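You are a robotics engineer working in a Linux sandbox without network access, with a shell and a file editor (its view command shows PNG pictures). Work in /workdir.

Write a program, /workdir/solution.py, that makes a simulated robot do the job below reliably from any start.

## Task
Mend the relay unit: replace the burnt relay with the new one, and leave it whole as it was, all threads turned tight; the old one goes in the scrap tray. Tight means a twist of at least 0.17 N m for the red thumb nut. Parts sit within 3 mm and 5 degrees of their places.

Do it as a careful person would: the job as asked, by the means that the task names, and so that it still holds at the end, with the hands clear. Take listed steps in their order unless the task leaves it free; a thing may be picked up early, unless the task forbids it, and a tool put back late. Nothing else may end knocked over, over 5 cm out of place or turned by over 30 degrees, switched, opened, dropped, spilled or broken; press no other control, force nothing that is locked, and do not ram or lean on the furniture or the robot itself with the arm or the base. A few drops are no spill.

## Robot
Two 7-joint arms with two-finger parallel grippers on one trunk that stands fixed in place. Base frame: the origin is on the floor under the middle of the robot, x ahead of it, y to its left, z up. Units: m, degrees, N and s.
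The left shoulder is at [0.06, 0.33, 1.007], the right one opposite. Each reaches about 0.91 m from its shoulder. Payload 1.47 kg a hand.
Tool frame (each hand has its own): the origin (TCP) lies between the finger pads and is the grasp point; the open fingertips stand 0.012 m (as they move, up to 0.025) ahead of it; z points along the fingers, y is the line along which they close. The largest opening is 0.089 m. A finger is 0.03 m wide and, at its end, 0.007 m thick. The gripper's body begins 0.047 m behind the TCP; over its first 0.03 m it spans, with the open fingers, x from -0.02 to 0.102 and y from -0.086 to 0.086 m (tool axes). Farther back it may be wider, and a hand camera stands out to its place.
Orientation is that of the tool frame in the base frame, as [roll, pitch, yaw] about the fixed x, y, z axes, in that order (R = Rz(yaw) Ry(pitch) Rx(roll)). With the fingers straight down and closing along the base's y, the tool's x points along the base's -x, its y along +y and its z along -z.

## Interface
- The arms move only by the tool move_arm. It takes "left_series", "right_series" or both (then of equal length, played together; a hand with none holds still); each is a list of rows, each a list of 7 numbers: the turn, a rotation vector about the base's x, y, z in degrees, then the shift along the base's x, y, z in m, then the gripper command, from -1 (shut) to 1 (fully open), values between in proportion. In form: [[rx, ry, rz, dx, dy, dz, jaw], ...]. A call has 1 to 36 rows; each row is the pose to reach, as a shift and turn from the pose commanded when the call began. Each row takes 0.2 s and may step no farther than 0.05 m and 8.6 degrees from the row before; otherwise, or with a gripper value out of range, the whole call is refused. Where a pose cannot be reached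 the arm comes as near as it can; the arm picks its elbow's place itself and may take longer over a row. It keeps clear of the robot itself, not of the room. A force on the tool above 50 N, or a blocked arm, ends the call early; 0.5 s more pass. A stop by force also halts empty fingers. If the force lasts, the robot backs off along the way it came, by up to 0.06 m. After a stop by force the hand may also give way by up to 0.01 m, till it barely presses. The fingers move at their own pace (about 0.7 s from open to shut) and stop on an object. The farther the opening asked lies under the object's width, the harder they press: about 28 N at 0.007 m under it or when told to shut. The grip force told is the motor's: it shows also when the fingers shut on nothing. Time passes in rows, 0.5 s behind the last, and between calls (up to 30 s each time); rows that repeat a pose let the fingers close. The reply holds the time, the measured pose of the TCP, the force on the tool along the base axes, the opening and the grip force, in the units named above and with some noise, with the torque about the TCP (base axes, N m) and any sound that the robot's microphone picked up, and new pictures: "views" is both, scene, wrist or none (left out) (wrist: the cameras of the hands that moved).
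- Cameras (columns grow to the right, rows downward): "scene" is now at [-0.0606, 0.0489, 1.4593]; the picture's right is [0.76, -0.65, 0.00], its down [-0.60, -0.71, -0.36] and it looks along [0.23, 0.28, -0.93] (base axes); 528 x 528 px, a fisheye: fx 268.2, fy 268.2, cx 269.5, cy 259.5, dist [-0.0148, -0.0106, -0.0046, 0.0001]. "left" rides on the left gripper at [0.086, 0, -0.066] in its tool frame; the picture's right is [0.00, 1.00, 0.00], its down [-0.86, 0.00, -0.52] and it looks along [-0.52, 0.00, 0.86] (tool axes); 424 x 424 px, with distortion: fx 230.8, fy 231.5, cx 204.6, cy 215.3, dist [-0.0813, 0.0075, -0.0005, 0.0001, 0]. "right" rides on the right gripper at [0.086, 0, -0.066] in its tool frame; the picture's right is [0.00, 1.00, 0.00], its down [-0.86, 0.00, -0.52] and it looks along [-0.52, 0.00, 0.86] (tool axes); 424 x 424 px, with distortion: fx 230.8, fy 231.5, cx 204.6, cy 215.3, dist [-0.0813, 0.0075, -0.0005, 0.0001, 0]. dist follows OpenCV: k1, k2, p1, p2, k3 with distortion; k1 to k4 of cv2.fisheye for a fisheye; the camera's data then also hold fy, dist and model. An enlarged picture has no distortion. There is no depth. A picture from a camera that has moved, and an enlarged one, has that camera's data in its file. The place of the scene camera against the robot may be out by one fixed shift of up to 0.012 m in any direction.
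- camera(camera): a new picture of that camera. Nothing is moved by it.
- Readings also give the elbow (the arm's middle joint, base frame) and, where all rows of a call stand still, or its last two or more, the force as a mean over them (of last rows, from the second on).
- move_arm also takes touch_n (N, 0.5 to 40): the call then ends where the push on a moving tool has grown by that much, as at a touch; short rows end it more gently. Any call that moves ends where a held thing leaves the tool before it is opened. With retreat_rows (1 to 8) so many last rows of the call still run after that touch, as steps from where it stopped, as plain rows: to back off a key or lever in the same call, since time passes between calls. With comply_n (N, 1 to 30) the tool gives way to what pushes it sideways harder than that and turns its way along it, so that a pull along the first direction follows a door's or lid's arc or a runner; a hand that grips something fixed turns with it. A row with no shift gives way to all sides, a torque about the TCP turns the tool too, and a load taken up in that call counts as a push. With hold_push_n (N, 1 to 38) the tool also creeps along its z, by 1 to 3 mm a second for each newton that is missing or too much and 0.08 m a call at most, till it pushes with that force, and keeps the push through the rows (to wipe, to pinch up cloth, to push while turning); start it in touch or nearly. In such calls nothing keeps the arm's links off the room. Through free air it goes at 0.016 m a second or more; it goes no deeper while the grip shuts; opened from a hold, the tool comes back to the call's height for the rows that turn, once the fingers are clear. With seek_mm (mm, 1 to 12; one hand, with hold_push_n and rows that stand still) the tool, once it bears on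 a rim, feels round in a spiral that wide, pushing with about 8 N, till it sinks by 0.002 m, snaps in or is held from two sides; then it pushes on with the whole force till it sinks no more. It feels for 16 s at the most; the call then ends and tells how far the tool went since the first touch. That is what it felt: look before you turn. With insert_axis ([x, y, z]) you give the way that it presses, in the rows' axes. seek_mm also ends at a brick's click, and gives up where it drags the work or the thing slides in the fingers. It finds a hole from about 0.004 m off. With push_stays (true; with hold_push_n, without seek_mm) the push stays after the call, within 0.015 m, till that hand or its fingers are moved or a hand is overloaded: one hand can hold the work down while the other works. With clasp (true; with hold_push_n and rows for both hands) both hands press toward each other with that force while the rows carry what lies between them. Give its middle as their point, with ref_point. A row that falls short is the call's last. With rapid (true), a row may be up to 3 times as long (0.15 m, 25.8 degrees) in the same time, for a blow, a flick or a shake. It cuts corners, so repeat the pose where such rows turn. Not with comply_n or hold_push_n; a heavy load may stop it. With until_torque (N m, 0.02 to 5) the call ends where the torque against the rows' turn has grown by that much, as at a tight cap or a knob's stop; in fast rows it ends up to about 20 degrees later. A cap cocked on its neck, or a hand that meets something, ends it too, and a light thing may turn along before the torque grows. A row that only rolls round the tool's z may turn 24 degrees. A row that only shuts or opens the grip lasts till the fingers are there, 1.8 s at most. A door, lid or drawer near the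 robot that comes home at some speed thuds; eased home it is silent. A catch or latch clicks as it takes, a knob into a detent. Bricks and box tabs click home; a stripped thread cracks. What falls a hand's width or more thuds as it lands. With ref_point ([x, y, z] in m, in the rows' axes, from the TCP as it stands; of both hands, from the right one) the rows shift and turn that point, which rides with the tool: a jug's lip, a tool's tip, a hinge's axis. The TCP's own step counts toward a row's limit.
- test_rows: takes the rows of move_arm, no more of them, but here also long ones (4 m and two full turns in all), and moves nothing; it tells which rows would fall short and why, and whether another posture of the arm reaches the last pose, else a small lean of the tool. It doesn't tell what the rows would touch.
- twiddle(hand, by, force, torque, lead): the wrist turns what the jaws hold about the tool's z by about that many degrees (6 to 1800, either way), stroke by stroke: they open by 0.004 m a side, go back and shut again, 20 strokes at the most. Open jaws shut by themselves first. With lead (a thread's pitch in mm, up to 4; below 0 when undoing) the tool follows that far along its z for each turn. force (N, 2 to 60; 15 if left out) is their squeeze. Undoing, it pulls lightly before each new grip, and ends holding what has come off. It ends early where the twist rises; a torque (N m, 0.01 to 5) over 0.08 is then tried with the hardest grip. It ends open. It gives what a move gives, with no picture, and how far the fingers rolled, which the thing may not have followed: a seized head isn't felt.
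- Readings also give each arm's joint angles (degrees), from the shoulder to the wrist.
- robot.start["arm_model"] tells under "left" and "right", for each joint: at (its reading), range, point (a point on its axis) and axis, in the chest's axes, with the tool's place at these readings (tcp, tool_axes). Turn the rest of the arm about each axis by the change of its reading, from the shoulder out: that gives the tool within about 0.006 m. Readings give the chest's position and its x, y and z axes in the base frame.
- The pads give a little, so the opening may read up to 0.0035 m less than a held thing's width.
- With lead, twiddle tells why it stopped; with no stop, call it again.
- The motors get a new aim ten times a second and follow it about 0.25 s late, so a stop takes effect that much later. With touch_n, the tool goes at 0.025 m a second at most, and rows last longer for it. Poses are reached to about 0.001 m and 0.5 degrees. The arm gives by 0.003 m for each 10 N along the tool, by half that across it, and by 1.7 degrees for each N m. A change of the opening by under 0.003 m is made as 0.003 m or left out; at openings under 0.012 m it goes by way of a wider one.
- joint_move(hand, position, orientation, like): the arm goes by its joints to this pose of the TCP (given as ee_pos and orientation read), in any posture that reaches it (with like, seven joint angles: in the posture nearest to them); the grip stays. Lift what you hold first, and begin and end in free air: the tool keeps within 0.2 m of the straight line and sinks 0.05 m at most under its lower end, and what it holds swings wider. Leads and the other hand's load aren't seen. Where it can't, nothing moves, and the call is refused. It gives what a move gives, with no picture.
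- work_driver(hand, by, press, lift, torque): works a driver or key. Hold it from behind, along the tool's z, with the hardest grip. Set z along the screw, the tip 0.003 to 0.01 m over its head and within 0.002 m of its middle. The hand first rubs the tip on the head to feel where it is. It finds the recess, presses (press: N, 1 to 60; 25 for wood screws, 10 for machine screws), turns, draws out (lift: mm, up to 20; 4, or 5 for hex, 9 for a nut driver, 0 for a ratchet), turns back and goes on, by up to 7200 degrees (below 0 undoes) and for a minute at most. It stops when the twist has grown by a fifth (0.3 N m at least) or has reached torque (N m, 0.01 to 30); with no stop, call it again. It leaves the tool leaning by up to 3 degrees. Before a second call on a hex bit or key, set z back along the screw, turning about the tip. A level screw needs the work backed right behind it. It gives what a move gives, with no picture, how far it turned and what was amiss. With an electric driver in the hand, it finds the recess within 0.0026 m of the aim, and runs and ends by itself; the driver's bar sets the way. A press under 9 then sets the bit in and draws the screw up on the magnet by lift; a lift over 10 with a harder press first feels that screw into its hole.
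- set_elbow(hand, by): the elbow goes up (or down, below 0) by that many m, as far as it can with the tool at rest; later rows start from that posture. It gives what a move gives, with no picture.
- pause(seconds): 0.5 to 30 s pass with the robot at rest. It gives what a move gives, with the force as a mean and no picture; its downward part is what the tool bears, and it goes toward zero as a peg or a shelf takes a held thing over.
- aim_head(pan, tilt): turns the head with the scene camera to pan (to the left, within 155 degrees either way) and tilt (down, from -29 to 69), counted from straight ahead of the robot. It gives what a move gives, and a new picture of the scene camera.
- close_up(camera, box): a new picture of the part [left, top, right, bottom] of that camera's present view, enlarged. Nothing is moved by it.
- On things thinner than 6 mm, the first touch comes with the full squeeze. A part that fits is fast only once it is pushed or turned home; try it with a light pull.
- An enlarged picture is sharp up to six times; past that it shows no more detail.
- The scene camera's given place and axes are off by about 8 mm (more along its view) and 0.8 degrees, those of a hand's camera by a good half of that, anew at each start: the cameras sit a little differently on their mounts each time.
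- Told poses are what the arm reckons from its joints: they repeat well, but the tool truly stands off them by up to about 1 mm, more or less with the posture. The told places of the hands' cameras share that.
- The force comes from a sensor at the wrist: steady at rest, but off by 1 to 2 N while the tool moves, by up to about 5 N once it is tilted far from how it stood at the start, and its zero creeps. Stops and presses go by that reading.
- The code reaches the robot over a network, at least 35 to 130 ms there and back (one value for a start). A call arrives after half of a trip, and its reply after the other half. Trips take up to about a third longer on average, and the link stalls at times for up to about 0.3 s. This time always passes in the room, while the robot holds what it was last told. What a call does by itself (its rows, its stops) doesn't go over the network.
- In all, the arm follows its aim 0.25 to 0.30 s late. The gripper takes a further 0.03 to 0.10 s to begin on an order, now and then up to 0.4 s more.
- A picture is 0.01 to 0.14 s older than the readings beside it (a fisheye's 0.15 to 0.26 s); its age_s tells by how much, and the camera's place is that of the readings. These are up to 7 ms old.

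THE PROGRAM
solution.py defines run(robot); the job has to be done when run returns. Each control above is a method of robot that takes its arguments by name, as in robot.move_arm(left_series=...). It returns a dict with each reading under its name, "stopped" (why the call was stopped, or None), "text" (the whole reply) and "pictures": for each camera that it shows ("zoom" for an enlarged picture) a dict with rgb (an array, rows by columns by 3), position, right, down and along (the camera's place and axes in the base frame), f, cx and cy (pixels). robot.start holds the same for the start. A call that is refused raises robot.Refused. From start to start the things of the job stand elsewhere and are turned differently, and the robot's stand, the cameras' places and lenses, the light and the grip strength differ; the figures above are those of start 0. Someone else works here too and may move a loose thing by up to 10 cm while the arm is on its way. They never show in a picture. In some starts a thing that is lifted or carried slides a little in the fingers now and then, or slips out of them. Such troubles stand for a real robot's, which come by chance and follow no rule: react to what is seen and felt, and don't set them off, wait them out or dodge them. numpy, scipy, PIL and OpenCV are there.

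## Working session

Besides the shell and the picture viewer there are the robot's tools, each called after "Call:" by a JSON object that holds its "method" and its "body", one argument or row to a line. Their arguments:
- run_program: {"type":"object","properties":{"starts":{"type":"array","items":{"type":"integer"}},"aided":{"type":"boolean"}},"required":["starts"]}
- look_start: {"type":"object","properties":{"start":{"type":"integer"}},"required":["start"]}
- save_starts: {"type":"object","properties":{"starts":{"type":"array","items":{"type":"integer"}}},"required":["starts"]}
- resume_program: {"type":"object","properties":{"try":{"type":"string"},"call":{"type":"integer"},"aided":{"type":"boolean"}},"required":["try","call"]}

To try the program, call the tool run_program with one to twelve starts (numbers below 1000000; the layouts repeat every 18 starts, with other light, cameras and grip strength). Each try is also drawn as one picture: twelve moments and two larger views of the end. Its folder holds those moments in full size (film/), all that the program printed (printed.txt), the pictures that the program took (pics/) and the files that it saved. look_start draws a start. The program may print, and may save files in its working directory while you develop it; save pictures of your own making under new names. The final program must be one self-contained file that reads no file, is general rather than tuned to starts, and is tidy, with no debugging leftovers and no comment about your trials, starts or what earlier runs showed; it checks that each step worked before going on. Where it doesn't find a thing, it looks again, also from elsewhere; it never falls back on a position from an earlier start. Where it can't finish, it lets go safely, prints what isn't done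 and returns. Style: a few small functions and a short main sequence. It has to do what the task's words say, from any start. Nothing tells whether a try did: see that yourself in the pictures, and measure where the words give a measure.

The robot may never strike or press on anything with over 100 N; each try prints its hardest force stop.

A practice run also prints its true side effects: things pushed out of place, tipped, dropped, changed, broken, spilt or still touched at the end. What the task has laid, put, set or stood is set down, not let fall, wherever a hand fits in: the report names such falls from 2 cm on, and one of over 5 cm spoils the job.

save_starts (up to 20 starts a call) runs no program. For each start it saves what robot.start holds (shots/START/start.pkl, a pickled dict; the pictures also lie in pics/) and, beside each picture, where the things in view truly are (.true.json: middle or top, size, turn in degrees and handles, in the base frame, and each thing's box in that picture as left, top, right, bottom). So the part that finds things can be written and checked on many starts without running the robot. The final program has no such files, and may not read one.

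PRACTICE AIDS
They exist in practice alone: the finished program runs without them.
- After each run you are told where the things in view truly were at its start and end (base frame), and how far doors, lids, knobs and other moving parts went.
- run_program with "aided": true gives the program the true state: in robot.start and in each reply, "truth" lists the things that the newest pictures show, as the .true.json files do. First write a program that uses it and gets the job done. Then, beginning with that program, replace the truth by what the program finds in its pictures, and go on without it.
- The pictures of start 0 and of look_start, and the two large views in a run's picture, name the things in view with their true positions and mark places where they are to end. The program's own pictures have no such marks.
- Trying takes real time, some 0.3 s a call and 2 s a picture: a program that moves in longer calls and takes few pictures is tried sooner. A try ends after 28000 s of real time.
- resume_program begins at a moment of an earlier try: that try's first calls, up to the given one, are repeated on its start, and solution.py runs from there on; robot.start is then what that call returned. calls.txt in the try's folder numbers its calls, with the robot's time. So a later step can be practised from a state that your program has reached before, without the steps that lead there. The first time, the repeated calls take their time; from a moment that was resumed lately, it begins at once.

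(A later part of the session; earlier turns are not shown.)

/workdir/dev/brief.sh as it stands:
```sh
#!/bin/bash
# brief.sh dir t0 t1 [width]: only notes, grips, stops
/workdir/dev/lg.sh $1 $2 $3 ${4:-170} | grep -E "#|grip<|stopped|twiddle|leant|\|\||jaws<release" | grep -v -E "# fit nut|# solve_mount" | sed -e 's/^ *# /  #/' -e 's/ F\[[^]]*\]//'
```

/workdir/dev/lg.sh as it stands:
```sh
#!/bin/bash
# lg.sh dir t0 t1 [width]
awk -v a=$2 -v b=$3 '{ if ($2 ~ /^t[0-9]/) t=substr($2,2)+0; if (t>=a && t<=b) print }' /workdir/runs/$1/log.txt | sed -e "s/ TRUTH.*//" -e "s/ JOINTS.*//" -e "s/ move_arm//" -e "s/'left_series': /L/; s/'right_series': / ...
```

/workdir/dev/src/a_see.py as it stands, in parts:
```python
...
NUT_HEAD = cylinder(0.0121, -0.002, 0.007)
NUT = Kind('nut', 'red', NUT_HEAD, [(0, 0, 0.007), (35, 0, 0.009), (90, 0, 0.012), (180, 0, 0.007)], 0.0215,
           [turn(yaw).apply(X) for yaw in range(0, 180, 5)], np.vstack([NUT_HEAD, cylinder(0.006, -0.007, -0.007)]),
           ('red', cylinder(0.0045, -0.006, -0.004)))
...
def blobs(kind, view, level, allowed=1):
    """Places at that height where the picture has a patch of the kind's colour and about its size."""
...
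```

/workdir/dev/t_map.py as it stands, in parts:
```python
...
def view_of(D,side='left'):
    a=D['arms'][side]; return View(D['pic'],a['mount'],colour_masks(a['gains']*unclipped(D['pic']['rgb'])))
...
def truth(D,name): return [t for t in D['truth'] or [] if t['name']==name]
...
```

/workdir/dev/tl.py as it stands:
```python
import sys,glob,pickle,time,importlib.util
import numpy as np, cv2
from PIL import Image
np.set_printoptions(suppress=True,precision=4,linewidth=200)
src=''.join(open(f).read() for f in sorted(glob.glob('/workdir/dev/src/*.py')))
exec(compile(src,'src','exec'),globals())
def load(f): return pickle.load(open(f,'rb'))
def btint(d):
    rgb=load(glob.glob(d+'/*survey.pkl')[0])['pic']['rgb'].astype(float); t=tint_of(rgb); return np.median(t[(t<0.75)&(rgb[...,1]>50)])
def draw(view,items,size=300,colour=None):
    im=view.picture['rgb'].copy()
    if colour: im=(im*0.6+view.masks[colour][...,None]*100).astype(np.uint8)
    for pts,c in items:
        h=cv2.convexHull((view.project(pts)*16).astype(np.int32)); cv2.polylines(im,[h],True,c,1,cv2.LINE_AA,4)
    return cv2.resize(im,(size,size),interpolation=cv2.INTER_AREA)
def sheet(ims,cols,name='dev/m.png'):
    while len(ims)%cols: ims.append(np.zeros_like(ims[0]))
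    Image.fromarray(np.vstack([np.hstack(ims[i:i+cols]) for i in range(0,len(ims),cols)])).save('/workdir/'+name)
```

Call:
{"method": "run_program", "body": {
  "starts": [4,11,6,13,39,41,44,45,46,48,51,43],
  "aided": true
}}

```text
start 4: the program ran to its end; ended at 1387 s after 464 calls; force stops 0; side effects: none; picture: runs/015_start4/film.png
truly, at the start (base frame, m): clear relay cover middle [0.65, 0.1, 0.783], turned -90.0 degrees; relay middle [0.65, 0.142, 0.782], turned -90.0 degrees; relay middle [0.719, -0.038, 0.754], turned 109.0 degrees; relay middle [0.65, 0.058, 0.782], turned -90.0 degrees; red thumb nut middle [0.65, 0.167, 0.814], turned -90.0 degrees; red thumb nut middle [0.65, 0.033, 0.814], turned -90.0 degrees; burnt relay middle [0.65, 0.1, 0.782], turned -90.0 degrees; switcher scrap top [0.677, 0.296, 0.744], turned -123.0 degrees; scrap tray middle [0.677, 0.296, 0.751], turned -123.0 degrees; steel parts dish middle [0.77, -0.32, 0.781], turned -90.0 degrees; nut middle [0.788, -0.3, 0.778], turned -80.0 degrees
truly, at the end (base frame, m): clear relay cover middle [0.65, 0.1, 0.783], turned -90.0 degrees; relay middle [0.65, 0.142, 0.782], turned -90.0 degrees; relay middle [0.65, 0.1, 0.782], turned -90.0 degrees; relay middle [0.65, 0.058, 0.782], turned -90.0 degrees; red thumb nut middle [0.65, 0.167, 0.814], turned -78.0 degrees; red thumb nut middle [0.65, 0.033, 0.814], turned -75.0 degrees; burnt relay middle [0.675, 0.283, 0.762], turned -87.0 degrees; switcher scrap top [0.677, 0.296, 0.744], turned -123.0 degrees; scrap tray middle [0.677, 0.296, 0.751], turned -123.0 degrees
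truly, parts that move: top left desk drawer slides from 0 (shut) to 330 (open) mm: 0 at the start, 0 to 0 on the way, 0 at the end
t80.0 INJECTED drop of new relay at [0.5139, 0.0438, 0.7973] row 26 of 29
t88.7 the new relay slipped out of the fingers; looking again
t119.7 INJECTED drop of new relay at [0.496, 0.0327, 0.8078] row 16 of 18
t126.5 the new relay slipped out of the fingers; looking again
t656.2 INJECTED drop of burnt relay at [0.6755, 0.2827, 0.8174] row 18 of 21
t663.5 the burnt relay slipped out of the fingers; looking again
t874.4 INJECTED drop of nut at [0.6494, 0.1668, 0.8399] row 2 of 17
t878.8 the nut slipped out of the fingers; looking again
t1101.4 INJECTED drop of nut at [0.581, -0.0311, 0.7767] row 3 of 3
t1107.0 the nut slipped out of the fingers; looking again
t1381.5 The relay unit is mended.
t1387.2 calls 448 cpu 16 elbow y 0.331

start 11: the program ran to its end; ended at 1002 s after 363 calls; force stops 0; side effects: none; picture: runs/015_start11/film.png
truly, at the start (base frame, m): clear relay cover middle [0.65, 0.2, 0.783], turned -90.0 degrees; relay middle [0.65, 0.242, 0.782], turned -90.0 degrees; relay middle [0.739, 0.189, 0.754], turned -160.0 degrees; relay middle [0.65, 0.158, 0.782], turned -90.0 degrees; red thumb nut middle [0.65, 0.267, 0.814], turned -90.0 degrees; red thumb nut middle [0.65, 0.133, 0.814], turned -90.0 degrees; burnt relay middle [0.65, 0.2, 0.782], turned -90.0 degrees; switcher scrap top [0.608, 0.428, 0.744], turned -87.0 degrees; scrap tray middle [0.608, 0.428, 0.751], turned -87.0 degrees; wing nut middle [0.752, -0.22, 0.784], turned -90.0 degrees; steel parts dish middle [0.77, -0.22, 0.781], turned -90.0 degrees; nut middle [0.788, -0.2, 0.778], turned -80.0 degrees
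truly, at the end (base frame, m): clear relay cover middle [0.51, 0.38, 0.764], turned -90.0 degrees; relay middle [0.65, 0.242, 0.782], turned -90.0 degrees; relay middle [0.567, 0.195, 0.758], turned -89.0 degrees; relay middle [0.65, 0.158, 0.782], turned -90.0 degrees; red thumb nut middle [0.58, 0.33, 0.747], turned -42.0 degrees; red thumb nut middle [0.589, 0.081, 0.747], turned -63.0 degrees; burnt relay middle [0.61, 0.428, 0.762], turned -90.0 degrees; switcher scrap top [0.608, 0.428, 0.744], turned -87.0 degrees; scrap tray middle [0.608, 0.428, 0.751], turned -87.0 degrees; relay unit leaflet middle [0.916, 0.209, 0.873], turned -100.0 degrees
t746.3 INJECTED drop of new relay at [0.6363, 0.1965, 0.8526] row 13 of 16
t754.1 the new relay slipped out of the fingers; looking again
t775.1 the new relay is not to be seen; looking again
t798.1 the new relay is not to be seen; looking again
t821.0 the new relay is not to be seen; looking again
t846.2 the new relay is not to be seen; looking again
t869.2 the new relay is not to be seen; looking again
t891.2 the new relay is not to be seen; looking again
t913.4 the new relay is not to be seen; looking again
t935.5 the new relay is not to be seen; looking again
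t957.5 the new relay is not to be seen; looking again
t979.8 the new relay is not to be seen; looking again
t1002.0 the new relay is not to be seen; looking again
t1002.0 Not done: plug the new relay in; put the cover on; tighten the left nut; tighten the right nut; see that the burnt relay is still in the tray
t1002.0 calls 359 cpu 10 elbow y 0.361

start 6: the program ran to its end; ended at 1220 s after 532 calls; force stops 0; side effects: none; picture: runs/015_start6/film.png
truly, at the start (base frame, m): clear relay cover middle [0.6, 0.1, 0.783], turned -90.0 degrees; relay middle [0.6, 0.142, 0.782], turned -90.0 degrees; relay middle [0.518, 0.058, 0.754], turned 141.0 degrees; relay middle [0.6, 0.058, 0.782], turned -90.0 degrees; red thumb nut middle [0.6, 0.167, 0.814], turned -90.0 degrees; red thumb nut middle [0.6, 0.033, 0.814], turned -90.0 degrees; burnt relay middle [0.6, 0.1, 0.782], turned -90.0 degrees; switcher scrap top [0.621, 0.341, 0.744], turned -111.0 degrees; scrap tray middle [0.621, 0.341, 0.751], turned -111.0 degrees; wing nut middle [0.702, -0.32, 0.784], turned -90.0 degrees; steel parts dish middle [0.72, -0.32, 0.781], turned -90.0 degrees
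truly, at the end (base frame, m): clear relay cover middle [0.412, 0.212, 0.764], turned -107.0 degrees; relay middle [0.6, 0.142, 0.782], turned -90.0 degrees; relay middle [0.471, 0.041, 0.758], turned -105.0 degrees; relay middle [0.6, 0.058, 0.782], turned -90.0 degrees; red thumb nut middle [0.591, 0.219, 0.752], turned -48.0 degrees; red thumb nut middle [0.541, -0.019, 0.747], turned -73.0 degrees; burnt relay middle [0.6, 0.1, 0.782], turned -90.0 degrees; switcher scrap top [0.621, 0.341, 0.744], turned -111.0 degrees; scrap tray middle [0.621, 0.341, 0.751], turned -111.0 degrees; relay unit leaflet middle [0.891, 0.136, 0.873], turned -110.0 degrees; steel parts dish middle [0.72, -0.32, 0.781], turned -90.0 degrees
t78.7 INJECTED drop of new relay at [0.4998, 0.0535, 0.8004] row 17 of 19
t85.9 the new relay slipped out of the fingers; looking again
t118.8 INJECTED drop of new relay at [0.479, 0.0435, 0.797] row 7 of 17
t123.9 the new relay slipped out of the fingers; looking again
t186.0 the fingers missed the new relay; looking again
t437.0 INJECTED drop of nut at [0.5494, 0.2143, 0.8024] row 9 of 13
t442.4 the nut slipped out of the fingers; looking again
t701.0 INJECTED drop of cover at [0.5582, 0.1564, 0.8807] row 6 of 21
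t706.1 the cover slipped out of the fingers; looking again
t753.2 the cover is not to be seen; looking again
t799.7 the cover is not to be seen; looking again
t846.6 the cover is not to be seen; looking again
t892.8 the cover is not to be seen; looking again
t939.2 the cover is not to be seen; looking again
t986.0 the cover is not to be seen; looking again
t1032.3 the cover is not to be seen; looking again
t1078.9 the cover is not to be seen; looking again
t1126.0 the cover is not to be seen; looking again
t1173.0 the cover is not to be seen; looking again
t1219.9 the cover is not to be seen; looking again
t1219.9 Not done: take the cover off; find the burnt relay; put the burnt relay in the scrap tray; plug the new relay in; put the cover on; tighten the left nut; tighten the right nut; see that the burnt relay is still in the tray
t1219.9 calls 519 cpu 25 elbow y 0.333

start 13: the program ran to its end; ended at 1410 s after 548 calls; force stops 0; side effects: none; picture: runs/015_start13/film.png
truly, at the start (base frame, m): clear relay cover middle [0.6, 0.1, 0.783], turned -90.0 degrees; relay middle [0.6, 0.142, 0.782], turned -90.0 degrees; relay middle [0.493, 0.087, 0.754], turned -148.0 degrees; relay middle [0.6, 0.058, 0.782], turned -90.0 degrees; red thumb nut middle [0.6, 0.167, 0.814], turned -90.0 degrees; red thumb nut middle [0.6, 0.033, 0.814], turned -90.0 degrees; burnt relay middle [0.6, 0.1, 0.782], turned -90.0 degrees; switcher scrap top [0.604, 0.275, 0.744], turned -4.0 degrees; scrap tray middle [0.604, 0.275, 0.751], turned -4.0 degrees
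truly, at the end (base frame, m): clear relay cover middle [0.6, 0.1, 0.783], turned -90.0 degrees; relay middle [0.6, 0.142, 0.782], turned -90.0 degrees; relay middle [0.6, 0.1, 0.782], turned -90.0 degrees; relay middle [0.6, 0.058, 0.782], turned -90.0 degrees; red thumb nut middle [0.6, 0.167, 0.814], turned -80.0 degrees; red thumb nut middle [0.481, -0.243, 0.767], turned -35.0 degrees; burnt relay middle [0.606, 0.276, 0.762], turned -90.0 degrees; switcher scrap top [0.604, 0.275, 0.744], turned -4.0 degrees; scrap tray middle [0.604, 0.275, 0.751], turned -4.0 degrees; relay unit leaflet middle [0.851, 0.21, 0.873], turned -80.0 degrees; wing nut middle [0.702, -0.32, 0.784], turned -90.0 degrees; steel parts dish middle [0.72, -0.32, 0.781], turned -90.0 degrees; nut middle [0.738, -0.3, 0.778], turned -80.0 degrees
t102.9 the fingers missed the new relay; looking again
t606.4 INJECTED drop of nut at [0.5641, -0.0002, 0.8587] row 5 of 13
t611.3 the nut slipped out of the fingers; looking again
t653.5 INJECTED drop of cover at [0.5998, 0.0978, 0.8309] row 6 of 17
t658.9 the cover slipped out of the fingers; looking again
t981.6 INJECTED drop of nut at [0.5992, 0.1658, 0.8403] row 10 of 17
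t988.2 the nut slipped out of the fingers; looking again
t1203.9 the nut is not to be seen; looking again
t1222.4 the nut is not to be seen; looking again
t1241.5 the nut is not to be seen; looking again
t1260.8 the nut is not to be seen; looking again
t1279.3 the nut is not to be seen; looking again
t1297.8 the nut is not to be seen; looking again
t1316.0 the nut is not to be seen; looking again
t1334.3 the nut is not to be seen; looking again
t1352.7 the nut is not to be seen; looking again
t1371.8 the nut is not to be seen; looking again
t1391.0 the nut is not to be seen; looking again
t1409.3 the nut is not to be seen; looking again
t1409.3 Not done: tighten the right nut; see that the burnt relay is still in the tray
t1409.3 calls 538 cpu 22 elbow y 0.3612

start 39: the program ran to its end; ended at 1447 s after 493 calls; force stops 0; side effects: none; picture: runs/015_start39/film.png
truly, at the start (base frame, m): clear relay cover middle [0.6, 0.15, 0.783], turned -90.0 degrees; relay middle [0.6, 0.192, 0.782], turned -90.0 degrees; relay middle [0.472, 0.165, 0.754], turned 90.0 degrees; relay middle [0.6, 0.108, 0.782], turned -90.0 degrees; red thumb nut middle [0.6, 0.217, 0.814], turned -90.0 degrees; red thumb nut middle [0.6, 0.083, 0.814], turned -90.0 degrees; burnt relay middle [0.6, 0.15, 0.782], turned -90.0 degrees; switcher scrap top [0.541, 0.373, 0.744], turned -72.0 degrees; scrap tray middle [0.541, 0.373, 0.751], turned -72.0 degrees; relay unit leaflet middle [0.817, 0.138, 0.873], turned -80.0 degrees
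truly, at the end (base frame, m): clear relay cover middle [0.6, 0.15, 0.783], turned -90.0 degrees; relay middle [0.6, 0.192, 0.782], turned -90.0 degrees; relay middle [0.6, 0.15, 0.782], turned -90.0 degrees; relay middle [0.6, 0.108, 0.782], turned -90.0 degrees; red thumb nut middle [0.6, 0.217, 0.814], turned -80.0 degrees; red thumb nut middle [0.6, 0.083, 0.814], turned -49.0 degrees; burnt relay middle [0.541, 0.373, 0.762], turned -90.0 degrees; switcher scrap top [0.541, 0.373, 0.744], turned -72.0 degrees; scrap tray middle [0.541, 0.373, 0.751], turned -72.0 degrees; relay unit leaflet middle [0.817, 0.138, 0.873], turned -80.0 degrees; wing nut middle [0.702, -0.27, 0.784], turned -90.0 degrees; steel parts dish middle [0.72, -0.27, 0.781], turned -90.0 degrees; nut middle [0.738, -0.25, 0.778], turned -80.0 degrees; nut middle [0.74, -0.29, 0.778], turned -50.0 degrees
t618.3 INJECTED drop of cover at [0.599, 0.1495, 0.8616] row 14 of 17
t624.9 the cover slipped out of the fingers; looking again
t816.5 INJECTED drop of new relay at [0.5991, 0.15, 0.8043] row 12 of 34
t823.9 the new relay slipped out of the fingers; looking again
t925.7 INJECTED drop of nut at [0.5279, 0.2677, 0.8061] row 2 of 14
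t929.7 the nut slipped out of the fingers; looking again
t1441.4 The relay unit is mended.
t1447.1 calls 483 cpu 19 elbow y 0.3431

start 41: the program ran to its end; ended at 1762 s after 638 calls; force stops 0; side effects: none; picture: runs/015_start41/film.png
truly, at the start (base frame, m): clear relay cover middle [0.55, 0.1, 0.783], turned -90.0 degrees; relay middle [0.55, 0.142, 0.782], turned -90.0 degrees; relay middle [0.533, -0.056, 0.754], turned 43.0 degrees; relay middle [0.55, 0.058, 0.782], turned -90.0 degrees; red thumb nut middle [0.55, 0.167, 0.814], turned -90.0 degrees; red thumb nut middle [0.55, 0.033, 0.814], turned -90.0 degrees; burnt relay middle [0.55, 0.1, 0.782], turned -90.0 degrees; switcher scrap top [0.39, 0.091, 0.744], turned -15.0 degrees; scrap tray middle [0.39, 0.091, 0.751], turned -15.0 degrees; wing nut middle [0.652, -0.32, 0.784], turned -90.0 degrees; steel parts dish middle [0.67, -0.32, 0.781], turned -90.0 degrees; relay unit leaflet middle [0.788, 0.179, 0.873], turned -84.0 degrees; nut middle [0.69, -0.34, 0.778], turned -50.0 degrees
truly, at the end (base frame, m): clear relay cover middle [0.55, 0.1, 0.783], turned -90.0 degrees; relay middle [0.55, 0.142, 0.782], turned -90.0 degrees; relay middle [0.55, 0.1, 0.782], turned -90.0 degrees; relay middle [0.55, 0.058, 0.782], turned -90.0 degrees; red thumb nut middle [0.55, 0.033, 0.814], turned 101.0 degrees; red thumb nut middle [0.55, 0.167, 0.814], turned -72.0 degrees; burnt relay middle [0.392, 0.091, 0.762], turned -90.0 degrees; switcher scrap top [0.39, 0.091, 0.744], turned -15.0 degrees; relay unit leaflet middle [0.788, 0.179, 0.873], turned -84.0 degrees; wing nut middle [0.652, -0.32, 0.784], turned -90.0 degrees; steel parts dish middle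 [0.67, -0.32, 0.781], turned -90.0 degrees; scrap tray middle [0.39, 0.091, 0.751], turned -15.0 degrees; nut middle [0.688, -0.3, 0.778], turned -80.0 degrees; nut middle [0.69, -0.34, 0.778], turned -50.0 degrees
truly, parts that move: top left desk drawer slides from 0 (shut) to 330 (open) mm: 0 at the start, 0 to 0 on the way, 0 at the end
t332.5 INJECTED drop of nut at [0.5337, 0.181, 0.8586] row 3 of 13
t336.7 the nut slipped out of the fingers; looking again
t586.4 INJECTED drop of cover at [0.5499, 0.101, 0.8465] row 10 of 17
t592.3 the cover slipped out of the fingers; looking again
t758.0 INJECTED drop of new relay at [0.4611, -0.0291, 0.8053] row 2 of 18
t762.0 the new relay slipped out of the fingers; looking again
t886.8 INJECTED drop of new relay at [0.4105, -0.029, 0.7896] row 3 of 3
t891.1 the new relay slipped out of the fingers; looking again
t1081.5 INJECTED drop of nut at [0.491, 0.207, 0.8184] row 12 of 32
t1087.6 the nut slipped out of the fingers; looking again
t1754.2 The relay unit is mended.
t1761.8 calls 622 cpu 33 elbow y 0.3391

start 44: the program ran to its end; ended at 1601 s after 559 calls; force stops 0; side effects: none; picture: runs/015_start44/film.png
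truly, at the start (base frame, m): clear relay cover middle [0.6, 0.1, 0.783], turned -90.0 degrees; relay middle [0.6, 0.142, 0.782], turned -90.0 degrees; relay middle [0.754, -0.109, 0.754], turned -71.0 degrees; relay middle [0.6, 0.058, 0.782], turned -90.0 degrees; red thumb nut middle [0.6, 0.167, 0.814], turned -90.0 degrees; red thumb nut middle [0.6, 0.033, 0.814], turned -90.0 degrees; burnt relay middle [0.6, 0.1, 0.782], turned -90.0 degrees; switcher scrap top [0.578, 0.278, 0.744], turned -115.0 degrees; scrap tray middle [0.578, 0.278, 0.751], turned -115.0 degrees
truly, at the end (base frame, m): clear relay cover middle [0.6, 0.1, 0.783], turned -90.0 degrees; relay middle [0.6, 0.142, 0.782], turned -90.0 degrees; relay middle [0.6, 0.1, 0.782], turned -90.0 degrees; relay middle [0.6, 0.058, 0.782], turned -90.0 degrees; red thumb nut middle [0.6, 0.167, 0.814], turned -40.0 degrees; red thumb nut middle [0.6, 0.033, 0.814], turned -75.0 degrees; burnt relay middle [0.579, 0.272, 0.758], turned 0.0 degrees; switcher scrap top [0.578, 0.278, 0.744], turned -115.0 degrees; scrap tray middle [0.578, 0.278, 0.751], turned -115.0 degrees; relay unit leaflet middle [0.835, 0.23, 0.873], turned -85.0 degrees; wing nut middle [0.702, -0.32, 0.784], turned -90.0 degrees; steel parts dish middle [0.72, -0.32, 0.781], turned -90.0 degrees; nut middle [0.738, -0.3, 0.778], turned -80.0 degrees
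truly, parts that move: feet drawer slides from 0 (shut) to 125 (open) mm: 0 at the start, 0 to 0 on the way, 0 at the end; nuts drawer slides from 0 (shut) to 125 (open) mm: 0 at the start, 0 to 0 on the way, 0 at the end; top left desk drawer slides from 0 (shut) to 330 (open) mm: 0 at the start, 0 to 0 on the way, 0 at the end
t77.0 INJECTED drop of new relay at [0.5313, 0.0148, 0.8302] row 21 of 29
t85.2 the new relay slipped out of the fingers; looking again
t371.2 INJECTED drop of nut at [0.5599, 0.1788, 0.8595] row 5 of 13
t376.5 the nut slipped out of the fingers; looking again
t700.9 INJECTED drop of burnt relay at [0.598, 0.1038, 0.8517] row 3 of 20
t705.6 the burnt relay slipped out of the fingers; looking again
t848.7 INJECTED drop of new relay at [0.4464, 0.0512, 0.8047] row 1 of 9
t852.8 the new relay slipped out of the fingers; looking again
t998.6 INJECTED drop of cover at [0.4583, 0.2808, 0.8112] row 1 of 21
t1003.3 the cover slipped out of the fingers; looking again
t1594.8 The relay unit is mended.
t1600.7 calls 543 cpu 24 elbow y 0.3651

start 45: the program ran to its end; ended at 1701 s after 607 calls; force stops 0; side effects: none; picture: runs/015_start45/film.png
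truly, at the start (base frame, m): clear relay cover middle [0.65, 0.1, 0.783], turned -90.0 degrees; relay middle [0.65, 0.142, 0.782], turned -90.0 degrees; relay middle [0.696, -0.029, 0.754], turned -169.0 degrees; relay middle [0.65, 0.058, 0.782], turned -90.0 degrees; red thumb nut middle [0.65, 0.167, 0.814], turned -90.0 degrees; red thumb nut middle [0.65, 0.033, 0.814], turned -90.0 degrees; burnt relay middle [0.65, 0.1, 0.782], turned -90.0 degrees; switcher scrap top [0.658, 0.286, 0.744], turned -165.0 degrees; scrap tray middle [0.658, 0.286, 0.751], turned -165.0 degrees
truly, at the end (base frame, m): clear relay cover middle [0.65, 0.1, 0.783], turned -90.0 degrees; relay middle [0.65, 0.142, 0.782], turned -90.0 degrees; relay middle [0.65, 0.1, 0.782], turned -90.0 degrees; relay middle [0.65, 0.058, 0.782], turned -90.0 degrees; red thumb nut middle [0.65, 0.033, 0.814], turned 112.0 degrees; burnt relay middle [0.659, 0.287, 0.762], turned -90.0 degrees; switcher scrap top [0.658, 0.286, 0.744], turned -165.0 degrees; scrap tray middle [0.658, 0.286, 0.751], turned -165.0 degrees
t119.1 INJECTED drop of new relay at [0.5049, 0.0324, 0.8085] row 9 of 17
t124.5 the new relay slipped out of the fingers; looking again
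t193.6 INJECTED drop of new relay at [0.5025, 0.0388, 0.8072] row 12 of 17
t199.6 the new relay slipped out of the fingers; looking again
t453.0 INJECTED drop of nut at [0.6198, 0.1827, 0.8589] row 4 of 13
t457.7 the nut slipped out of the fingers; looking again
t660.9 INJECTED drop of nut at [0.6445, 0.027, 0.8588] row 2 of 13
t665.3 the nut slipped out of the fingers; looking again
t1695.3 The relay unit is mended.
t1701.0 calls 594 cpu 32 elbow y 0.364

start 46: the program ran to its end; ended at 229 s after 128 calls; force stops 0; side effects: none; picture: runs/015_start46/film.png
truly, at the start (base frame, m): clear relay cover middle [0.55, 0.1, 0.783], turned -90.0 degrees; relay middle [0.55, 0.142, 0.782], turned -90.0 degrees; relay middle [0.467, -0.082, 0.754], turned 146.0 degrees; relay middle [0.55, 0.058, 0.782], turned -90.0 degrees; red thumb nut middle [0.55, 0.167, 0.814], turned -90.0 degrees; red thumb nut middle [0.55, 0.033, 0.814], turned -90.0 degrees; burnt relay middle [0.55, 0.1, 0.782], turned -90.0 degrees; switcher scrap top [0.519, 0.304, 0.744], turned -1.0 degrees; scrap tray middle [0.519, 0.304, 0.751], turned -1.0 degrees; relay unit leaflet middle [0.747, 0.115, 0.873], turned -107.0 degrees; wing nut middle [0.652, -0.32, 0.784], turned -90.0 degrees; nut middle [0.688, -0.3, 0.778], turned -80.0 degrees; steel parts dish middle [0.67, -0.32, 0.781], turned -90.0 degrees; nut middle [0.69, -0.34, 0.778], turned -50.0 degrees
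truly, at the end (base frame, m): clear relay cover middle [0.55, 0.1, 0.783], turned -90.0 degrees; relay middle [0.55, 0.142, 0.782], turned -90.0 degrees; relay middle [0.427, -0.157, 0.754], turned 147.0 degrees; relay middle [0.55, 0.058, 0.782], turned -90.0 degrees; red thumb nut middle [0.55, 0.167, 0.814], turned -90.0 degrees; red thumb nut middle [0.55, 0.033, 0.814], turned -90.0 degrees; burnt relay middle [0.55, 0.1, 0.782], turned -90.0 degrees; switcher scrap top [0.519, 0.304, 0.744], turned -1.0 degrees; scrap tray middle [0.519, 0.304, 0.751], turned -1.0 degrees; relay unit leaflet middle [0.747, 0.115, 0.873], turned -107.0 degrees; wing nut middle [0.652, -0.32, 0.784], turned -90.0 degrees; steel parts dish middle [0.67, -0.32, 0.781], turned -90.0 degrees; nut middle [0.688, -0.3, 0.778], turned -80.0 degrees; nut middle [0.69, -0.34, 0.778], turned -50.0 degrees
truly, parts that move: top left desk drawer slides from 0 (shut) to 330 (open) mm: 0 at the start, 0 to 0 on the way, 0 at the end
t63.9 the new relay is no longer where it was; looking again
t79.9 the left arm fell short; looking again
t94.3 the left arm fell short; looking again
t108.5 the left arm fell short; looking again
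t122.9 the left arm fell short; looking again
t137.0 the left arm fell short; looking again
t151.3 the left arm fell short; looking again
t165.8 the left arm fell short; looking again
t180.2 the left arm fell short; looking again
t194.7 the left arm fell short; looking again
t209.2 the left arm fell short; looking again
t223.6 the left arm fell short; looking again
t223.6 Not done: stand the new relay up; take the left nut off; take the right nut off; take the cover off; find the burnt relay; put the burnt relay in the scrap tray; plug the new relay in; put the cover on; tighten the left nut; tighten the right nut; see that the burnt relay is still in the tray
t229.1 calls 127 cpu 4 elbow y 0.3251

start 48: the program ran to its end; ended at 1845 s after 780 calls; force stops 0; side effects: none; picture: runs/015_start48/film.png
truly, at the start (base frame, m): clear relay cover middle [0.65, 0.1, 0.783], turned -90.0 degrees; relay middle [0.65, 0.142, 0.782], turned -90.0 degrees; relay middle [0.563, 0.118, 0.754], turned 119.0 degrees; relay middle [0.65, 0.058, 0.782], turned -90.0 degrees; red thumb nut middle [0.65, 0.167, 0.814], turned -90.0 degrees; red thumb nut middle [0.65, 0.033, 0.814], turned -90.0 degrees; burnt relay middle [0.65, 0.1, 0.782], turned -90.0 degrees; switcher scrap top [0.662, 0.283, 0.744], turned 13.0 degrees; scrap tray middle [0.662, 0.283, 0.751], turned 13.0 degrees
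truly, at the end (base frame, m): clear relay cover middle [0.65, 0.099, 0.784], turned -90.0 degrees; relay middle [0.65, 0.142, 0.782], turned -90.0 degrees; relay middle [0.65, 0.1, 0.782], turned -89.0 degrees; relay middle [0.65, 0.058, 0.782], turned -90.0 degrees; red thumb nut middle [0.644, 0.149, 0.814], turned -35.0 degrees; red thumb nut middle [0.55, 0.05, 0.747], turned 120.0 degrees; burnt relay middle [0.626, 0.287, 0.765], turned 100.0 degrees; switcher scrap top [0.659, 0.287, 0.744], turned 12.0 degrees; scrap tray middle [0.659, 0.287, 0.751], turned 12.0 degrees
truly, parts that move: top left desk drawer slides from 0 (shut) to 330 (open) mm: 0 at the start, 0 to 0 on the way, 0 at the end
t63.4 the new relay is no longer where it was; looking again
t131.1 INJECTED drop of new relay at [0.494, 0.0332, 0.8065] row 15 of 17
t137.8 the new relay slipped out of the fingers; looking again
t608.8 INJECTED drop of cover at [0.5326, 0.2494, 0.8423] row 15 of 21
t616.0 the cover slipped out of the fingers; looking again
t718.6 INJECTED drop of burnt relay at [0.6558, 0.2104, 0.8517] row 12 of 21
t724.8 the burnt relay slipped out of the fingers; looking again
t821.7 INJECTED drop of new relay at [0.6484, 0.1004, 0.8038] row 6 of 17
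t826.9 the new relay slipped out of the fingers; looking again
t936.8 INJECTED drop of nut at [0.6428, 0.1356, 0.8655] row 20 of 20
t944.4 the nut slipped out of the fingers; looking again
t983.2 INJECTED drop of nut at [0.5929, 0.0112, 0.8413] row 8 of 21
t988.5 the nut slipped out of the fingers; looking again
t1152.6 the nut does not go onto its stud; looking again
t1228.0 the nut does not go onto its stud; looking again
t1303.5 the nut does not go onto its stud; looking again
t1378.5 the nut does not go onto its stud; looking again
t1454.1 the nut does not go onto its stud; looking again
t1528.7 the nut does not go onto its stud; looking again
t1603.8 the nut does not go onto its stud; looking again
t1678.7 the nut does not go onto its stud; looking again
t1753.5 the nut does not go onto its stud; looking again
t1828.9 the nut does not go onto its stud; looking again
t1828.9 Not done: tighten the left nut; tighten the right nut; see that the burnt relay is still in the tray
t1845.3 calls 761 cpu 43 elbow y 0.3289

start 51: the program ran to its end; ended at 1506 s after 504 calls; force stops 0; side effects: none; picture: runs/015_start51/film.png
truly, at the start (base frame, m): clear relay cover middle [0.65, 0.2, 0.783], turned -90.0 degrees; relay middle [0.65, 0.242, 0.782], turned -90.0 degrees; relay middle [0.517, 0.296, 0.754], turned -112.0 degrees; relay middle [0.65, 0.158, 0.782], turned -90.0 degrees; red thumb nut middle [0.65, 0.267, 0.814], turned -90.0 degrees; red thumb nut middle [0.65, 0.133, 0.814], turned -90.0 degrees; burnt relay middle [0.65, 0.2, 0.782], turned -90.0 degrees; switcher scrap top [0.702, 0.439, 0.744], turned -97.0 degrees; scrap tray middle [0.702, 0.439, 0.751], turned -97.0 degrees
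truly, at the end (base frame, m): clear relay cover middle [0.65, 0.2, 0.783], turned -90.0 degrees; relay middle [0.65, 0.242, 0.782], turned -90.0 degrees; relay middle [0.65, 0.2, 0.782], turned -90.0 degrees; relay middle [0.65, 0.158, 0.782], turned -90.0 degrees; red thumb nut middle [0.65, 0.133, 0.814], turned -49.0 degrees; burnt relay middle [0.705, 0.439, 0.762], turned -90.0 degrees; switcher scrap top [0.702, 0.439, 0.744], turned -97.0 degrees; scrap tray middle [0.702, 0.439, 0.751], turned -97.0 degrees
truly, parts that move: top left desk drawer slides from 0 (shut) to 330 (open) mm: 0 at the start, 0 to 0 on the way, 0 at the end
t588.1 INJECTED drop of cover at [0.5106, 0.3798, 0.8124] row 20 of 21
t595.9 the cover slipped out of the fingers; looking again
t632.6 the cover is no longer where it was; looking again
t769.0 INJECTED drop of new relay at [0.5293, 0.1602, 0.8059] row 4 of 16
t773.4 the new relay slipped out of the fingers; looking again
t827.4 INJECTED drop of new relay at [0.6494, 0.1992, 0.7995] row 34 of 35
t838.6 the new relay slipped out of the fingers; looking again
t1203.1 INJECTED drop of nut at [0.5818, 0.0696, 0.8412] row 5 of 14
t1207.8 the nut slipped out of the fingers; looking again
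t1500.0 The relay unit is mended.
t1506.1 calls 491 cpu 19 elbow y 0.374

start 43: the program ran to its end; ended at 171 s after 114 calls; force stops 0; side effects: none; picture: runs/015_start43/film.png
truly, at the start (base frame, m): clear relay cover middle [0.7, 0.1, 0.783], turned -90.0 degrees; relay middle [0.7, 0.142, 0.782], turned -90.0 degrees; relay middle [0.606, 0.004, 0.754], turned 118.0 degrees; relay middle [0.7, 0.058, 0.782], turned -90.0 degrees; red thumb nut middle [0.7, 0.167, 0.814], turned -90.0 degrees; red thumb nut middle [0.7, 0.033, 0.814], turned -90.0 degrees; burnt relay middle [0.7, 0.1, 0.782], turned -90.0 degrees; switcher scrap top [0.637, 0.284, 0.744], turned 76.0 degrees; scrap tray middle [0.637, 0.284, 0.751], turned 76.0 degrees
truly, at the end (base frame, m): clear relay cover middle [0.7, 0.1, 0.783], turned -90.0 degrees; relay middle [0.7, 0.142, 0.782], turned -90.0 degrees; relay middle [0.606, 0.004, 0.754], turned 118.0 degrees; relay middle [0.7, 0.058, 0.782], turned -90.0 degrees; red thumb nut middle [0.7, 0.167, 0.814], turned -90.0 degrees; red thumb nut middle [0.7, 0.033, 0.814], turned -90.0 degrees; burnt relay middle [0.7, 0.1, 0.782], turned -90.0 degrees; switcher scrap top [0.637, 0.284, 0.744], turned 76.0 degrees; scrap tray middle [0.637, 0.284, 0.751], turned 76.0 degrees
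t16.7 a nut on the unit is not to be seen; looking again
t30.3 a nut on the unit is not to be seen; looking again
t44.4 a nut on the unit is not to be seen; looking again
t58.4 a nut on the unit is not to be seen; looking again
t71.7 a nut on the unit is not to be seen; looking again
t84.8 a nut on the unit is not to be seen; looking again
t98.5 a nut on the unit is not to be seen; looking again
t112.1 a nut on the unit is not to be seen; looking again
t125.5 a nut on the unit is not to be seen; looking again
t138.9 a nut on the unit is not to be seen; looking again
t152.3 a nut on the unit is not to be seen; looking again
t165.7 a nut on the unit is not to be seen; looking again
t165.7 Not done: find the unit; stand the new relay up; take the left nut off; take the right nut off; take the cover off; find the burnt relay; put the burnt relay in the scrap tray; plug the new relay in; put the cover on; tighten the left nut; tighten the right nut; see that the burnt relay is still in the tray
t171.1 calls 113 cpu 4 elbow y 0.3631
```

```bash
cd /workdir; dev/lg.sh 015_start43 0 31 200; dev/lg.sh 015_start46 55 95 260; ls runs/015_start43 | head -20
```

```text
1 t3.5 spread_arms {R7} [0.4194,-0.2704,1.0897] [0,0,0] gap 0.0888 F[0.2,0.1,0.0]
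2 t5.1 spread_arms {L5} [0.48,0.1496,1.0902] [0,0,0] gap 0.0888 F[-0.1,-0.1,-0.1]
3 t6.5 swing<rise<rest<spread_arms joint_move {} [0.42,-0.2702,1.0901] [-20,0,0] gap 0.0888 F[0.2,0.1,0.0]
4 t8.0 swing<rise<find_nuts<find_unit {L1} [0.4796,0.1499,1.0899] [0,0,0] gap 0.0 F[-0.2,0.4,-0.1]
5 t9.3 swing<rise<find_nuts<find_unit joint_move {} [0.4903,0.1498,1.0899] [0,0,0] gap 0.0 F[0.1,0.3,0.2]
6 t9.3 look<find_nuts<find_unit
7 t9.3 look<sight_nut<find_unit
      # fit nut -> (P([0.7046,0.1732,0.8204],yaw 0,tip 0),0.5264)
8 t9.3 look<sight_nut<find_unit
      # fit nut -> (P([0.7027,0.0386,0.8227],yaw 0,tip 0),0.8846)
9 t11.4 swing<travel<find_unit {L1} [0.4904,0.15,1.0899] [0,0,0] gap 0.07 F[0.0,0.0,-0.1]
10 t13.9 swing<travel<find_unit joint_move {} [0.6646,0.1054,0.8994] [90,0,0] gap 0.07 F[-0.1,0.2,-0.1]
11 t16.7 travel<find_unit {L10} [0.7141,0.037,0.8637] [130,0,0] gap 0.07 F[-0.1,0.1,-0.2]
12 t16.7 look<sight_nut<find_unit
      # PRINT a nut on the unit is not to be seen; looking again
13 t20.2 travel<rise<find_nuts<find_unit {L10} [0.6647,0.1049,0.8998] [90,0,0] gap 0.0 F[0.3,0.2,-0.1]
14 t22.7 swing<rise<find_nuts<find_unit joint_move {} [0.4896,0.1501,1.0901] [0,0,0] gap 0.0 F[-0.2,0.1,-0.3]
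15 t22.7 look<find_nuts<find_unit
16 t22.7 look<sight_nut<find_unit
      # fit nut -> (P([0.7027,0.1732,0.8222],yaw 0,tip 0),0.5202)
17 t22.7 look<sight_nut<find_unit
      # fit nut -> (P([0.7024,0.0388,0.8225],yaw 0,tip 0),0.8850)
18 t24.9 swing<travel<find_unit {L1} [0.4899,0.1499,1.0899] [0,0,0] gap 0.07 F[0.1,0.0,-0.4]
19 t27.5 swing<travel<find_unit joint_move {} [0.665,0.1044,0.8999] [90,0,0] gap 0.07 F[0.0,0.2,-0.1]
20 t30.3 travel<find_unit {L10} [0.7135,0.0369,0.8639] [130,0,0] gap 0.07 F[0.1,0.0,-0.3]
21 t30.3 look<sight_nut<find_unit
      # PRINT a nut on the unit is not to be seen; looking again
29 t55.1 swing<travel<inspect<find joint_move {} [0.4991,0.0999,0.8994] [90,0,0] gap 0.0701 F[-0.5,-0.1,-0.4]
30 t57.5 travel<inspect<find<make_ready {L9} [0.4735,-0.0541,0.8842] [90,0,0] gap 0.0701 F[-0.5,0.2,-0.3]
31 t57.5 look<inspect<find<make_ready
32 t59.3 travel<inspect<find<make_ready {L6} [0.4728,-0.1243,0.8844] [90,0,0] gap 0.0701 F[-0.2,0.1,-0.4]
33 t59.3 look<inspect<find<make_ready
      # best_pose new relay -> (P([0.4704,-0.0838,0.7535],yaw -34,tip 90),0.7867)
      # plan_grasp new relay -> G(left,[0.0,0.0,17.5],[146.0,0.0,0.0],0.046)
34 t63.9 travel<pick<move_aside<make_ready {L12} [0.4701,-0.0841,0.8253] [146,0,0] gap 0.0461 F[0.3,-0.2,-0.2]
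35 t63.9 look<pick<move_aside<make_ready
      # fit new relay -> (P([0.4764,-0.0838,0.7535],yaw -34,tip 90),0.0000)
      # PRINT the new relay is no longer where it was; looking again
36 t64.7 jaws<release<let_go {L1} [0.4703,-0.0841,0.8258] [146,0,0] gap 0.0461 F[0.2,-0.2,-0.1]
37 t65.7 release<let_go {L2} [0.4702,-0.0837,0.8611] [146,0,0] gap 0.0461 F[0.0,-0.2,-0.2]
38 t69.1 travel<rise<survey<find {L12} [0.4984,0.0999,0.899] [90,0,0] gap 0.0 F[-0.2,-0.1,-0.2]
39 t71.7 swing<rise<survey<find joint_move {} [0.4805,0.1507,1.0899] [0,0,0] gap 0.0 F[-0.3,-0.1,-0.1]
40 t71.7 look<survey<find<make_ready
41 t73.1 swing<travel<inspect<find {L1} [0.4805,0.1506,1.0898] [0,0,0] gap 0.0701 F[-0.3,-0.1,0.1]
42 t75.7 swing<travel<inspect<find joint_move {} [0.4986,0.1004,0.8996] [90,0,0] gap 0.0701 F[-0.1,0.0,-0.1]
43 t78.5 travel<inspect<find<make_ready {L11} [0.4338,-0.1238,0.885] [90,0,0] gap 0.0701 F[-0.4,0.0,-0.1]
44 t78.5 look<inspect<find<make_ready
45 t79.9 travel<inspect<find<make_ready {L6} [0.4336,-0.1482,0.8845] [90,0,0] gap 0.0701 F[-0.6,-0.3,-0.2] || left hand out of reach,approached as far as the arm can: row 3 (row 3: the arm would meet the other arm; short by 0.01 m and 0.0 degrees)
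      # PRINT the left arm fell short; looking again
46 t83.5 travel<rise<survey<find {L12} [0.4985,0.1,0.8997] [90,0,0] gap 0.0 F[-0.6,-0.1,-0.3]
47 t86.1 swing<rise<survey<find joint_move {} [0.48,0.1502,1.0898] [0,0,0] gap 0.0 F[-0.5,-0.4,-0.7]
48 t86.1 look<survey<find<make_ready
49 t87.5 swing<travel<inspect<find {L1} [0.48,0.1501,1.0896] [0,0,0] gap 0.0701 F[-0.4,-0.2,-0.5]
50 t90.1 swing<travel<inspect<find joint_move {} [0.4985,0.0996,0.8989] [90,0,0] gap 0.0701 F[-0.1,-0.4,-0.7]
51 t92.9 travel<inspect<find<make_ready {L11} [0.4332,-0.1239,0.8845] [90,0,0] gap 0.0701 F[0.0,0.1,-0.6]
52 t92.9 look<inspect<find<make_ready
53 t94.3 travel<inspect<find<make_ready {L6} [0.4337,-0.1488,0.8843] [90,0,0] gap 0.0701 F[-0.1,-0.1,-0.7] || left hand out of reach,approached as far as the arm can: row 3 (row 3: the arm would meet the other arm; short by 0.01 m and 0.0 degrees)
      # PRINT the left arm fell short; looking again
0006_find_nuts.jpg
0006_find_nuts.pkl
0007_sight_nut.jpg
0007_sight_nut.pkl
0008_sight_nut.jpg
0008_sight_nut.pkl
0012_sight_nut.jpg
0012_sight_nut.pkl
0015_find_nuts.jpg
0015_find_nuts.pkl
0016_sight_nut.jpg
0016_sight_nut.pkl
0017_sight_nut.jpg
0017_sight_nut.pkl
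0021_sight_nut.jpg
0021_sight_nut.pkl
0024_find_nuts.jpg
0024_find_nuts.pkl
0025_sight_nut.jpg
0025_sight_nut.pkl
```

```bash
cd /workdir; cat > dev/t_x.py <<'E'
from t_map import *
ims=[]
for n in ('0006_find_nuts','0007_sight_nut','0008_sight_nut','0012_sight_nut'):
    D=load(f'runs/015_start43/{n}.pkl'); v=view_of(D)
    ims.append(draw(v,[(np.array(t['centre'])+NUT_HEAD,(0,255,0)) for t in truth(D,'red thumb nut')],400,'red'))
    print(n,blobs(NUT,v,0.814),D['pic']['f'])
sheet(ims,4)
E
python3 dev/t_x.py
```

```text
0006_find_nuts [array([0.7151, 0.0366, 0.814 ]), array([0.7142, 0.1734, 0.814 ])] 196.2
0007_sight_nut [array([0.7083, 0.1725, 0.814 ])] 1341.9
0008_sight_nut [array([0.7128, 0.0349, 0.814 ])] 1317.0
0012_sight_nut [array([0.6882, 0.0369, 0.814 ])] 1007.9
```

View /workdir/dev/m.png

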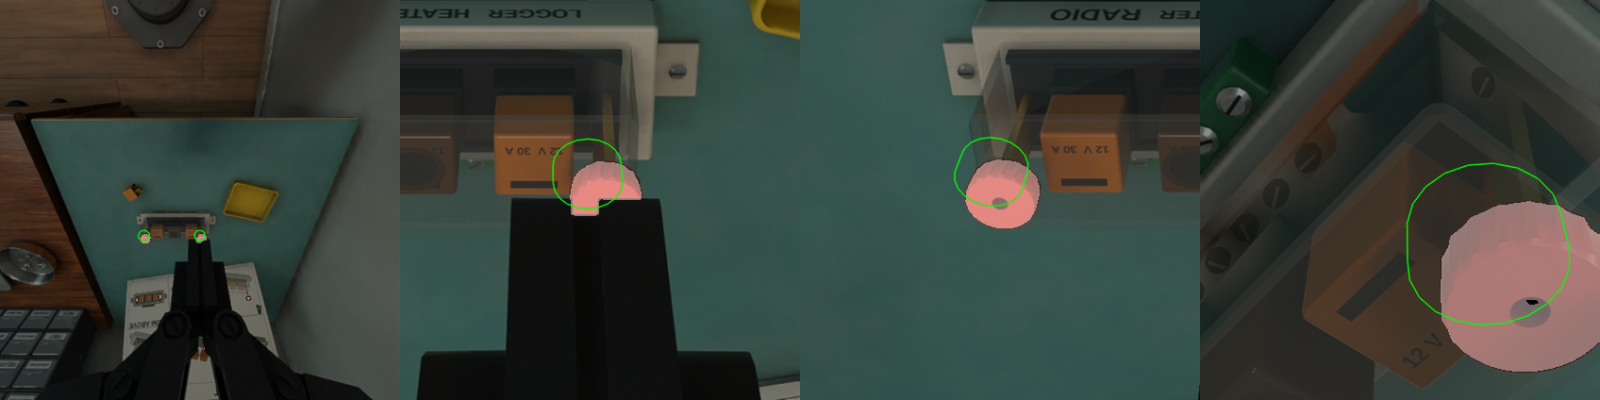

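```bash
cd /workdir; dev/lg.sh 015_start11 745 776 200; dev/lg.sh 015_start6 700 754 200 | grep -E '#|look'; dev/brief.sh 015_start48 830 1160 180
```

```text
226 t745.0 jaws<grip<take<pick {L1} [0.4993,0.1521,0.7822] [75,0,0] gap 0.0279 F[-0.3,-0.2,0.2]
227 t746.3 feel<take<pick<bring {L3,touch_n: 30} [0.499,0.1514,0.7905] [75,0,0] gap 0.0279 F[-0.1,0.1,-0.3]
      # PRINT INJECTED drop of new relay at [0.6363,0.1965,0.8526] row 13 of 16
228 t754.1 travel<bring<plug_in_new_relay {L16} [0.636,0.1969,0.8819] [89,0,0] gap 0.0 F[-0.2,0.1,0.4]
      # PRINT the new relay slipped out of the fingers; looking again
229 t755.7 travel<feel_top<plug_in_new_relay {L5} [0.6495,0.2014,0.8745] [90,0,0] gap 0.0 F[-0.3,-0.1,0.5]
230 t758.2 feel<feel_top<plug_in_new_relay {L9,touch_n: 2.5} [0.6501,0.2013,0.8474] [90,0,0] gap 0.0 F[-0.3,0.0,0.2]
231 t765.2 feel<feel_top<plug_in_new_relay {L32,touch_n: 2} [0.6498,0.201,0.8171] [90,0,0] gap 0.0 F[0.0,0.4,0.5]
232 t766.0 feel_top<plug_in_new_relay {L1} [0.6499,0.2009,0.8363] [90,0,0] gap 0.0 F[-0.4,0.1,0.3]
      # feel_top  -> 0.0520
233 t767.8 travel<rise<survey<find {L6} [0.5998,0.2013,0.9001] [90,0,0] gap 0.0 F[-0.5,0.1,0.3]
234 t770.5 swing<rise<survey<find joint_move {} [0.5294,0.2512,1.0896] [0,0,0] gap 0.0 F[-0.3,0.1,0.1]
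235 t770.5 look<survey<find<make_ready
236 t772.9 swing<rise<survey<find joint_move {} [0.6503,0.1217,1.0197] [60,0,0] gap 0.0 F[-0.3,-0.1,0.4]
237 t772.9 look<survey<find<make_ready
238 t775.1 swing<rise<survey<find joint_move {} [0.6695,0.3509,1.0202] [110,0,0] gap 0.0 F[-0.4,0.0,0.4]
239 t775.1 look<survey<find<make_ready
      # PRINT the new relay is not to be seen; looking again
      # PRINT INJECTED drop of cover at [0.5582,0.1564,0.8807] row 6 of 21
      # PRINT the cover slipped out of the fingers; looking again
213 t710.4 look<survey<take_cover_off
      # feel_top  -> 0.0602
221 t728.3 look<survey<find<take_cover_off
225 t734.8 look<inspect<find<take_cover_off
227 t736.7 look<inspect<find<take_cover_off
      # best_pose cover -> (P([0.4209,0.2104,0.7649],yaw 80,tip 0),0.0861)
230 t741.4 look<survey<find<take_cover_off
234 t746.9 look<inspect<find<take_cover_off
236 t748.8 look<inspect<find<take_cover_off
      # best_pose cover -> (P([0.4306,0.2074,0.7649],yaw 74,tip 0),0.1120)
239 t753.2 look<survey<find<take_cover_off
      # PRINT the cover is not to be seen; looking again
266 t838.5 feel<feel_top<plug_in_new_relay {L32,touch_n: 2} [0.649,0.0997,0.8239] [90,0,0] gap 0.0 || stopped in row 25 touch
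  #feel_top  -> 0.0604
270 t849.2 feel<feel_top<put_cover_on {L32,touch_n: 2} [0.6484,0.1,0.8241] [90,0,0] gap 0.0 || stopped in row 26 touch
  #feel_top  -> 0.0606
  #best_pose cover -> (P([0.4576,0.2908,0.7625],yaw 90,tip 0),0.6178)
  #plan_grasp cover -> G(left,[0.0,0.0,24.5],[90.0,0.0,0.0],0.070)
  #fit cover -> (P([0.4574,0.291,0.7625],yaw 90,tip 0),0.5864)
285 t871.6 jaws<grip<take<pick {L1} [0.4575,0.2906,0.7874] [90,0,0] gap 0.052
  #bring cover -> 0.8074
289 t885.5 feel<seat<put_cover_on {L25,touch_n: 2.5} [0.6491,0.0998,0.809] [90,0,0] gap 0.052 || stopped in row 17 touch
  #seat  -> True
290 t886.5 jaws<release<put_cover_on {L1} [0.6485,0.0996,0.8096] [90,0,0] gap 0.0643
294 t896.5 feel<feel_top<put_cover_on {L32,touch_n: 2} [0.648,0.0996,0.8304] [90,0,0] gap 0.0 || stopped in row 19 touch
  #feel_top  -> 0.0669
  #nut_rise  -> None
  #best_pose nut -> (P([0.7827,0.207,0.746],yaw -161,tip 180),0.8484)
  #plan_grasp nut -> G(left,[-12.5,-0.0,24.5],[4.0,-10.0,-2.0],0.033)
316 t935.6 jaws<grip<take<pick {L1} [0.7719,0.2058,0.7738] [4,-10,-2] gap 0.0115
  #PRINT INJECTED drop of nut at [0.6428,0.1356,0.8655] row 20 of 20
  #PRINT the nut slipped out of the fingers; looking again
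  #nut_rise  -> None
  #best_pose nut -> (P([0.5779,-0.0307,0.746],yaw 29,tip 0),0.8627)
  #plan_grasp nut -> G(left,[0.0,0.0,21.5],[89.0,0.0,0.0],0.042)
343 t982.0 jaws<grip<take<pick {L1} [0.578,-0.031,0.7673] [89,0,0] gap 0.0253
  #PRINT INJECTED drop of nut at [0.5929,0.0112,0.8413] row 8 of 21
  #PRINT the nut slipped out of the fingers; looking again
  #nut_rise  -> None
  #best_pose nut -> (P([0.5416,0.0066,0.746],yaw -49,tip 180),0.8606)
  #plan_grasp nut -> G(left,[3.5,10.1,21.9],[251.0,-10.0,0.0],0.042)
371 t1030.5 jaws<grip<take<pick {L1} [0.5454,0.0144,0.7679] [-109,-10,0] gap 0.0248
375 t1040.8 feel<put<tip_up<make_ready {L25,touch_n: 2.5} [0.4941,0.032,0.7664] [-105,65,0] gap 0.0248 || stopped in row 14 touch
376 t1041.8 jaws<release<put<tip_up {L1} [0.4941,0.032,0.7664] [-105,65,0] gap 0.0368
  #best_pose nut -> (P([0.4972,0.0459,0.751],yaw 76,tip 90),0.7466)
  #plan_grasp nut -> G(left,[2.5,10.3,20.0],[256.0,-10.0,0.0],0.042)
398 t1080.8 jaws<grip<take<pick {L1} [0.4997,0.0558,0.7709] [-103,-10,0] gap 0.0248
402 t1090.8 feel<put<tip_up<make_ready {L25,touch_n: 2.5} [0.4946,0.034,0.7635] [-105,65,-1] gap 0.0248 || stopped in row 11 touch
403 t1091.8 jaws<release<put<tip_up {L1} [0.4946,0.034,0.7635] [-105,65,-1] gap 0.0368
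  #best_pose nut -> (P([0.4963,0.0477,0.746],yaw 171,tip 0),0.8693)
  #plan_grasp nut -> G(left,[0.0,0.0,21.5],[91.0,0.0,0.0],0.042)
424 t1125.8 jaws<grip<take<pick {L1} [0.4961,0.0478,0.7672] [91,0,0] gap 0.024
  #bring nut -> 0.8392
428 t1135.3 feel<seat<put_nut_on {L25,touch_n: 2.5} [0.6484,0.167,0.8454] [120,0,0] gap 0.024 || stopped in row 12 touch
429 t1152.6 seat<put_nut_on {L5,hold_push_n: 8,seek_mm: 4} [0.6502,0.1673,0.8451] [119,0,0] gap 0.024 || the left tool went since the first touch: [0.0009,0.0007,-0.
  #seat  -> False
  #PRINT the nut does not go onto its stud; looking again
```

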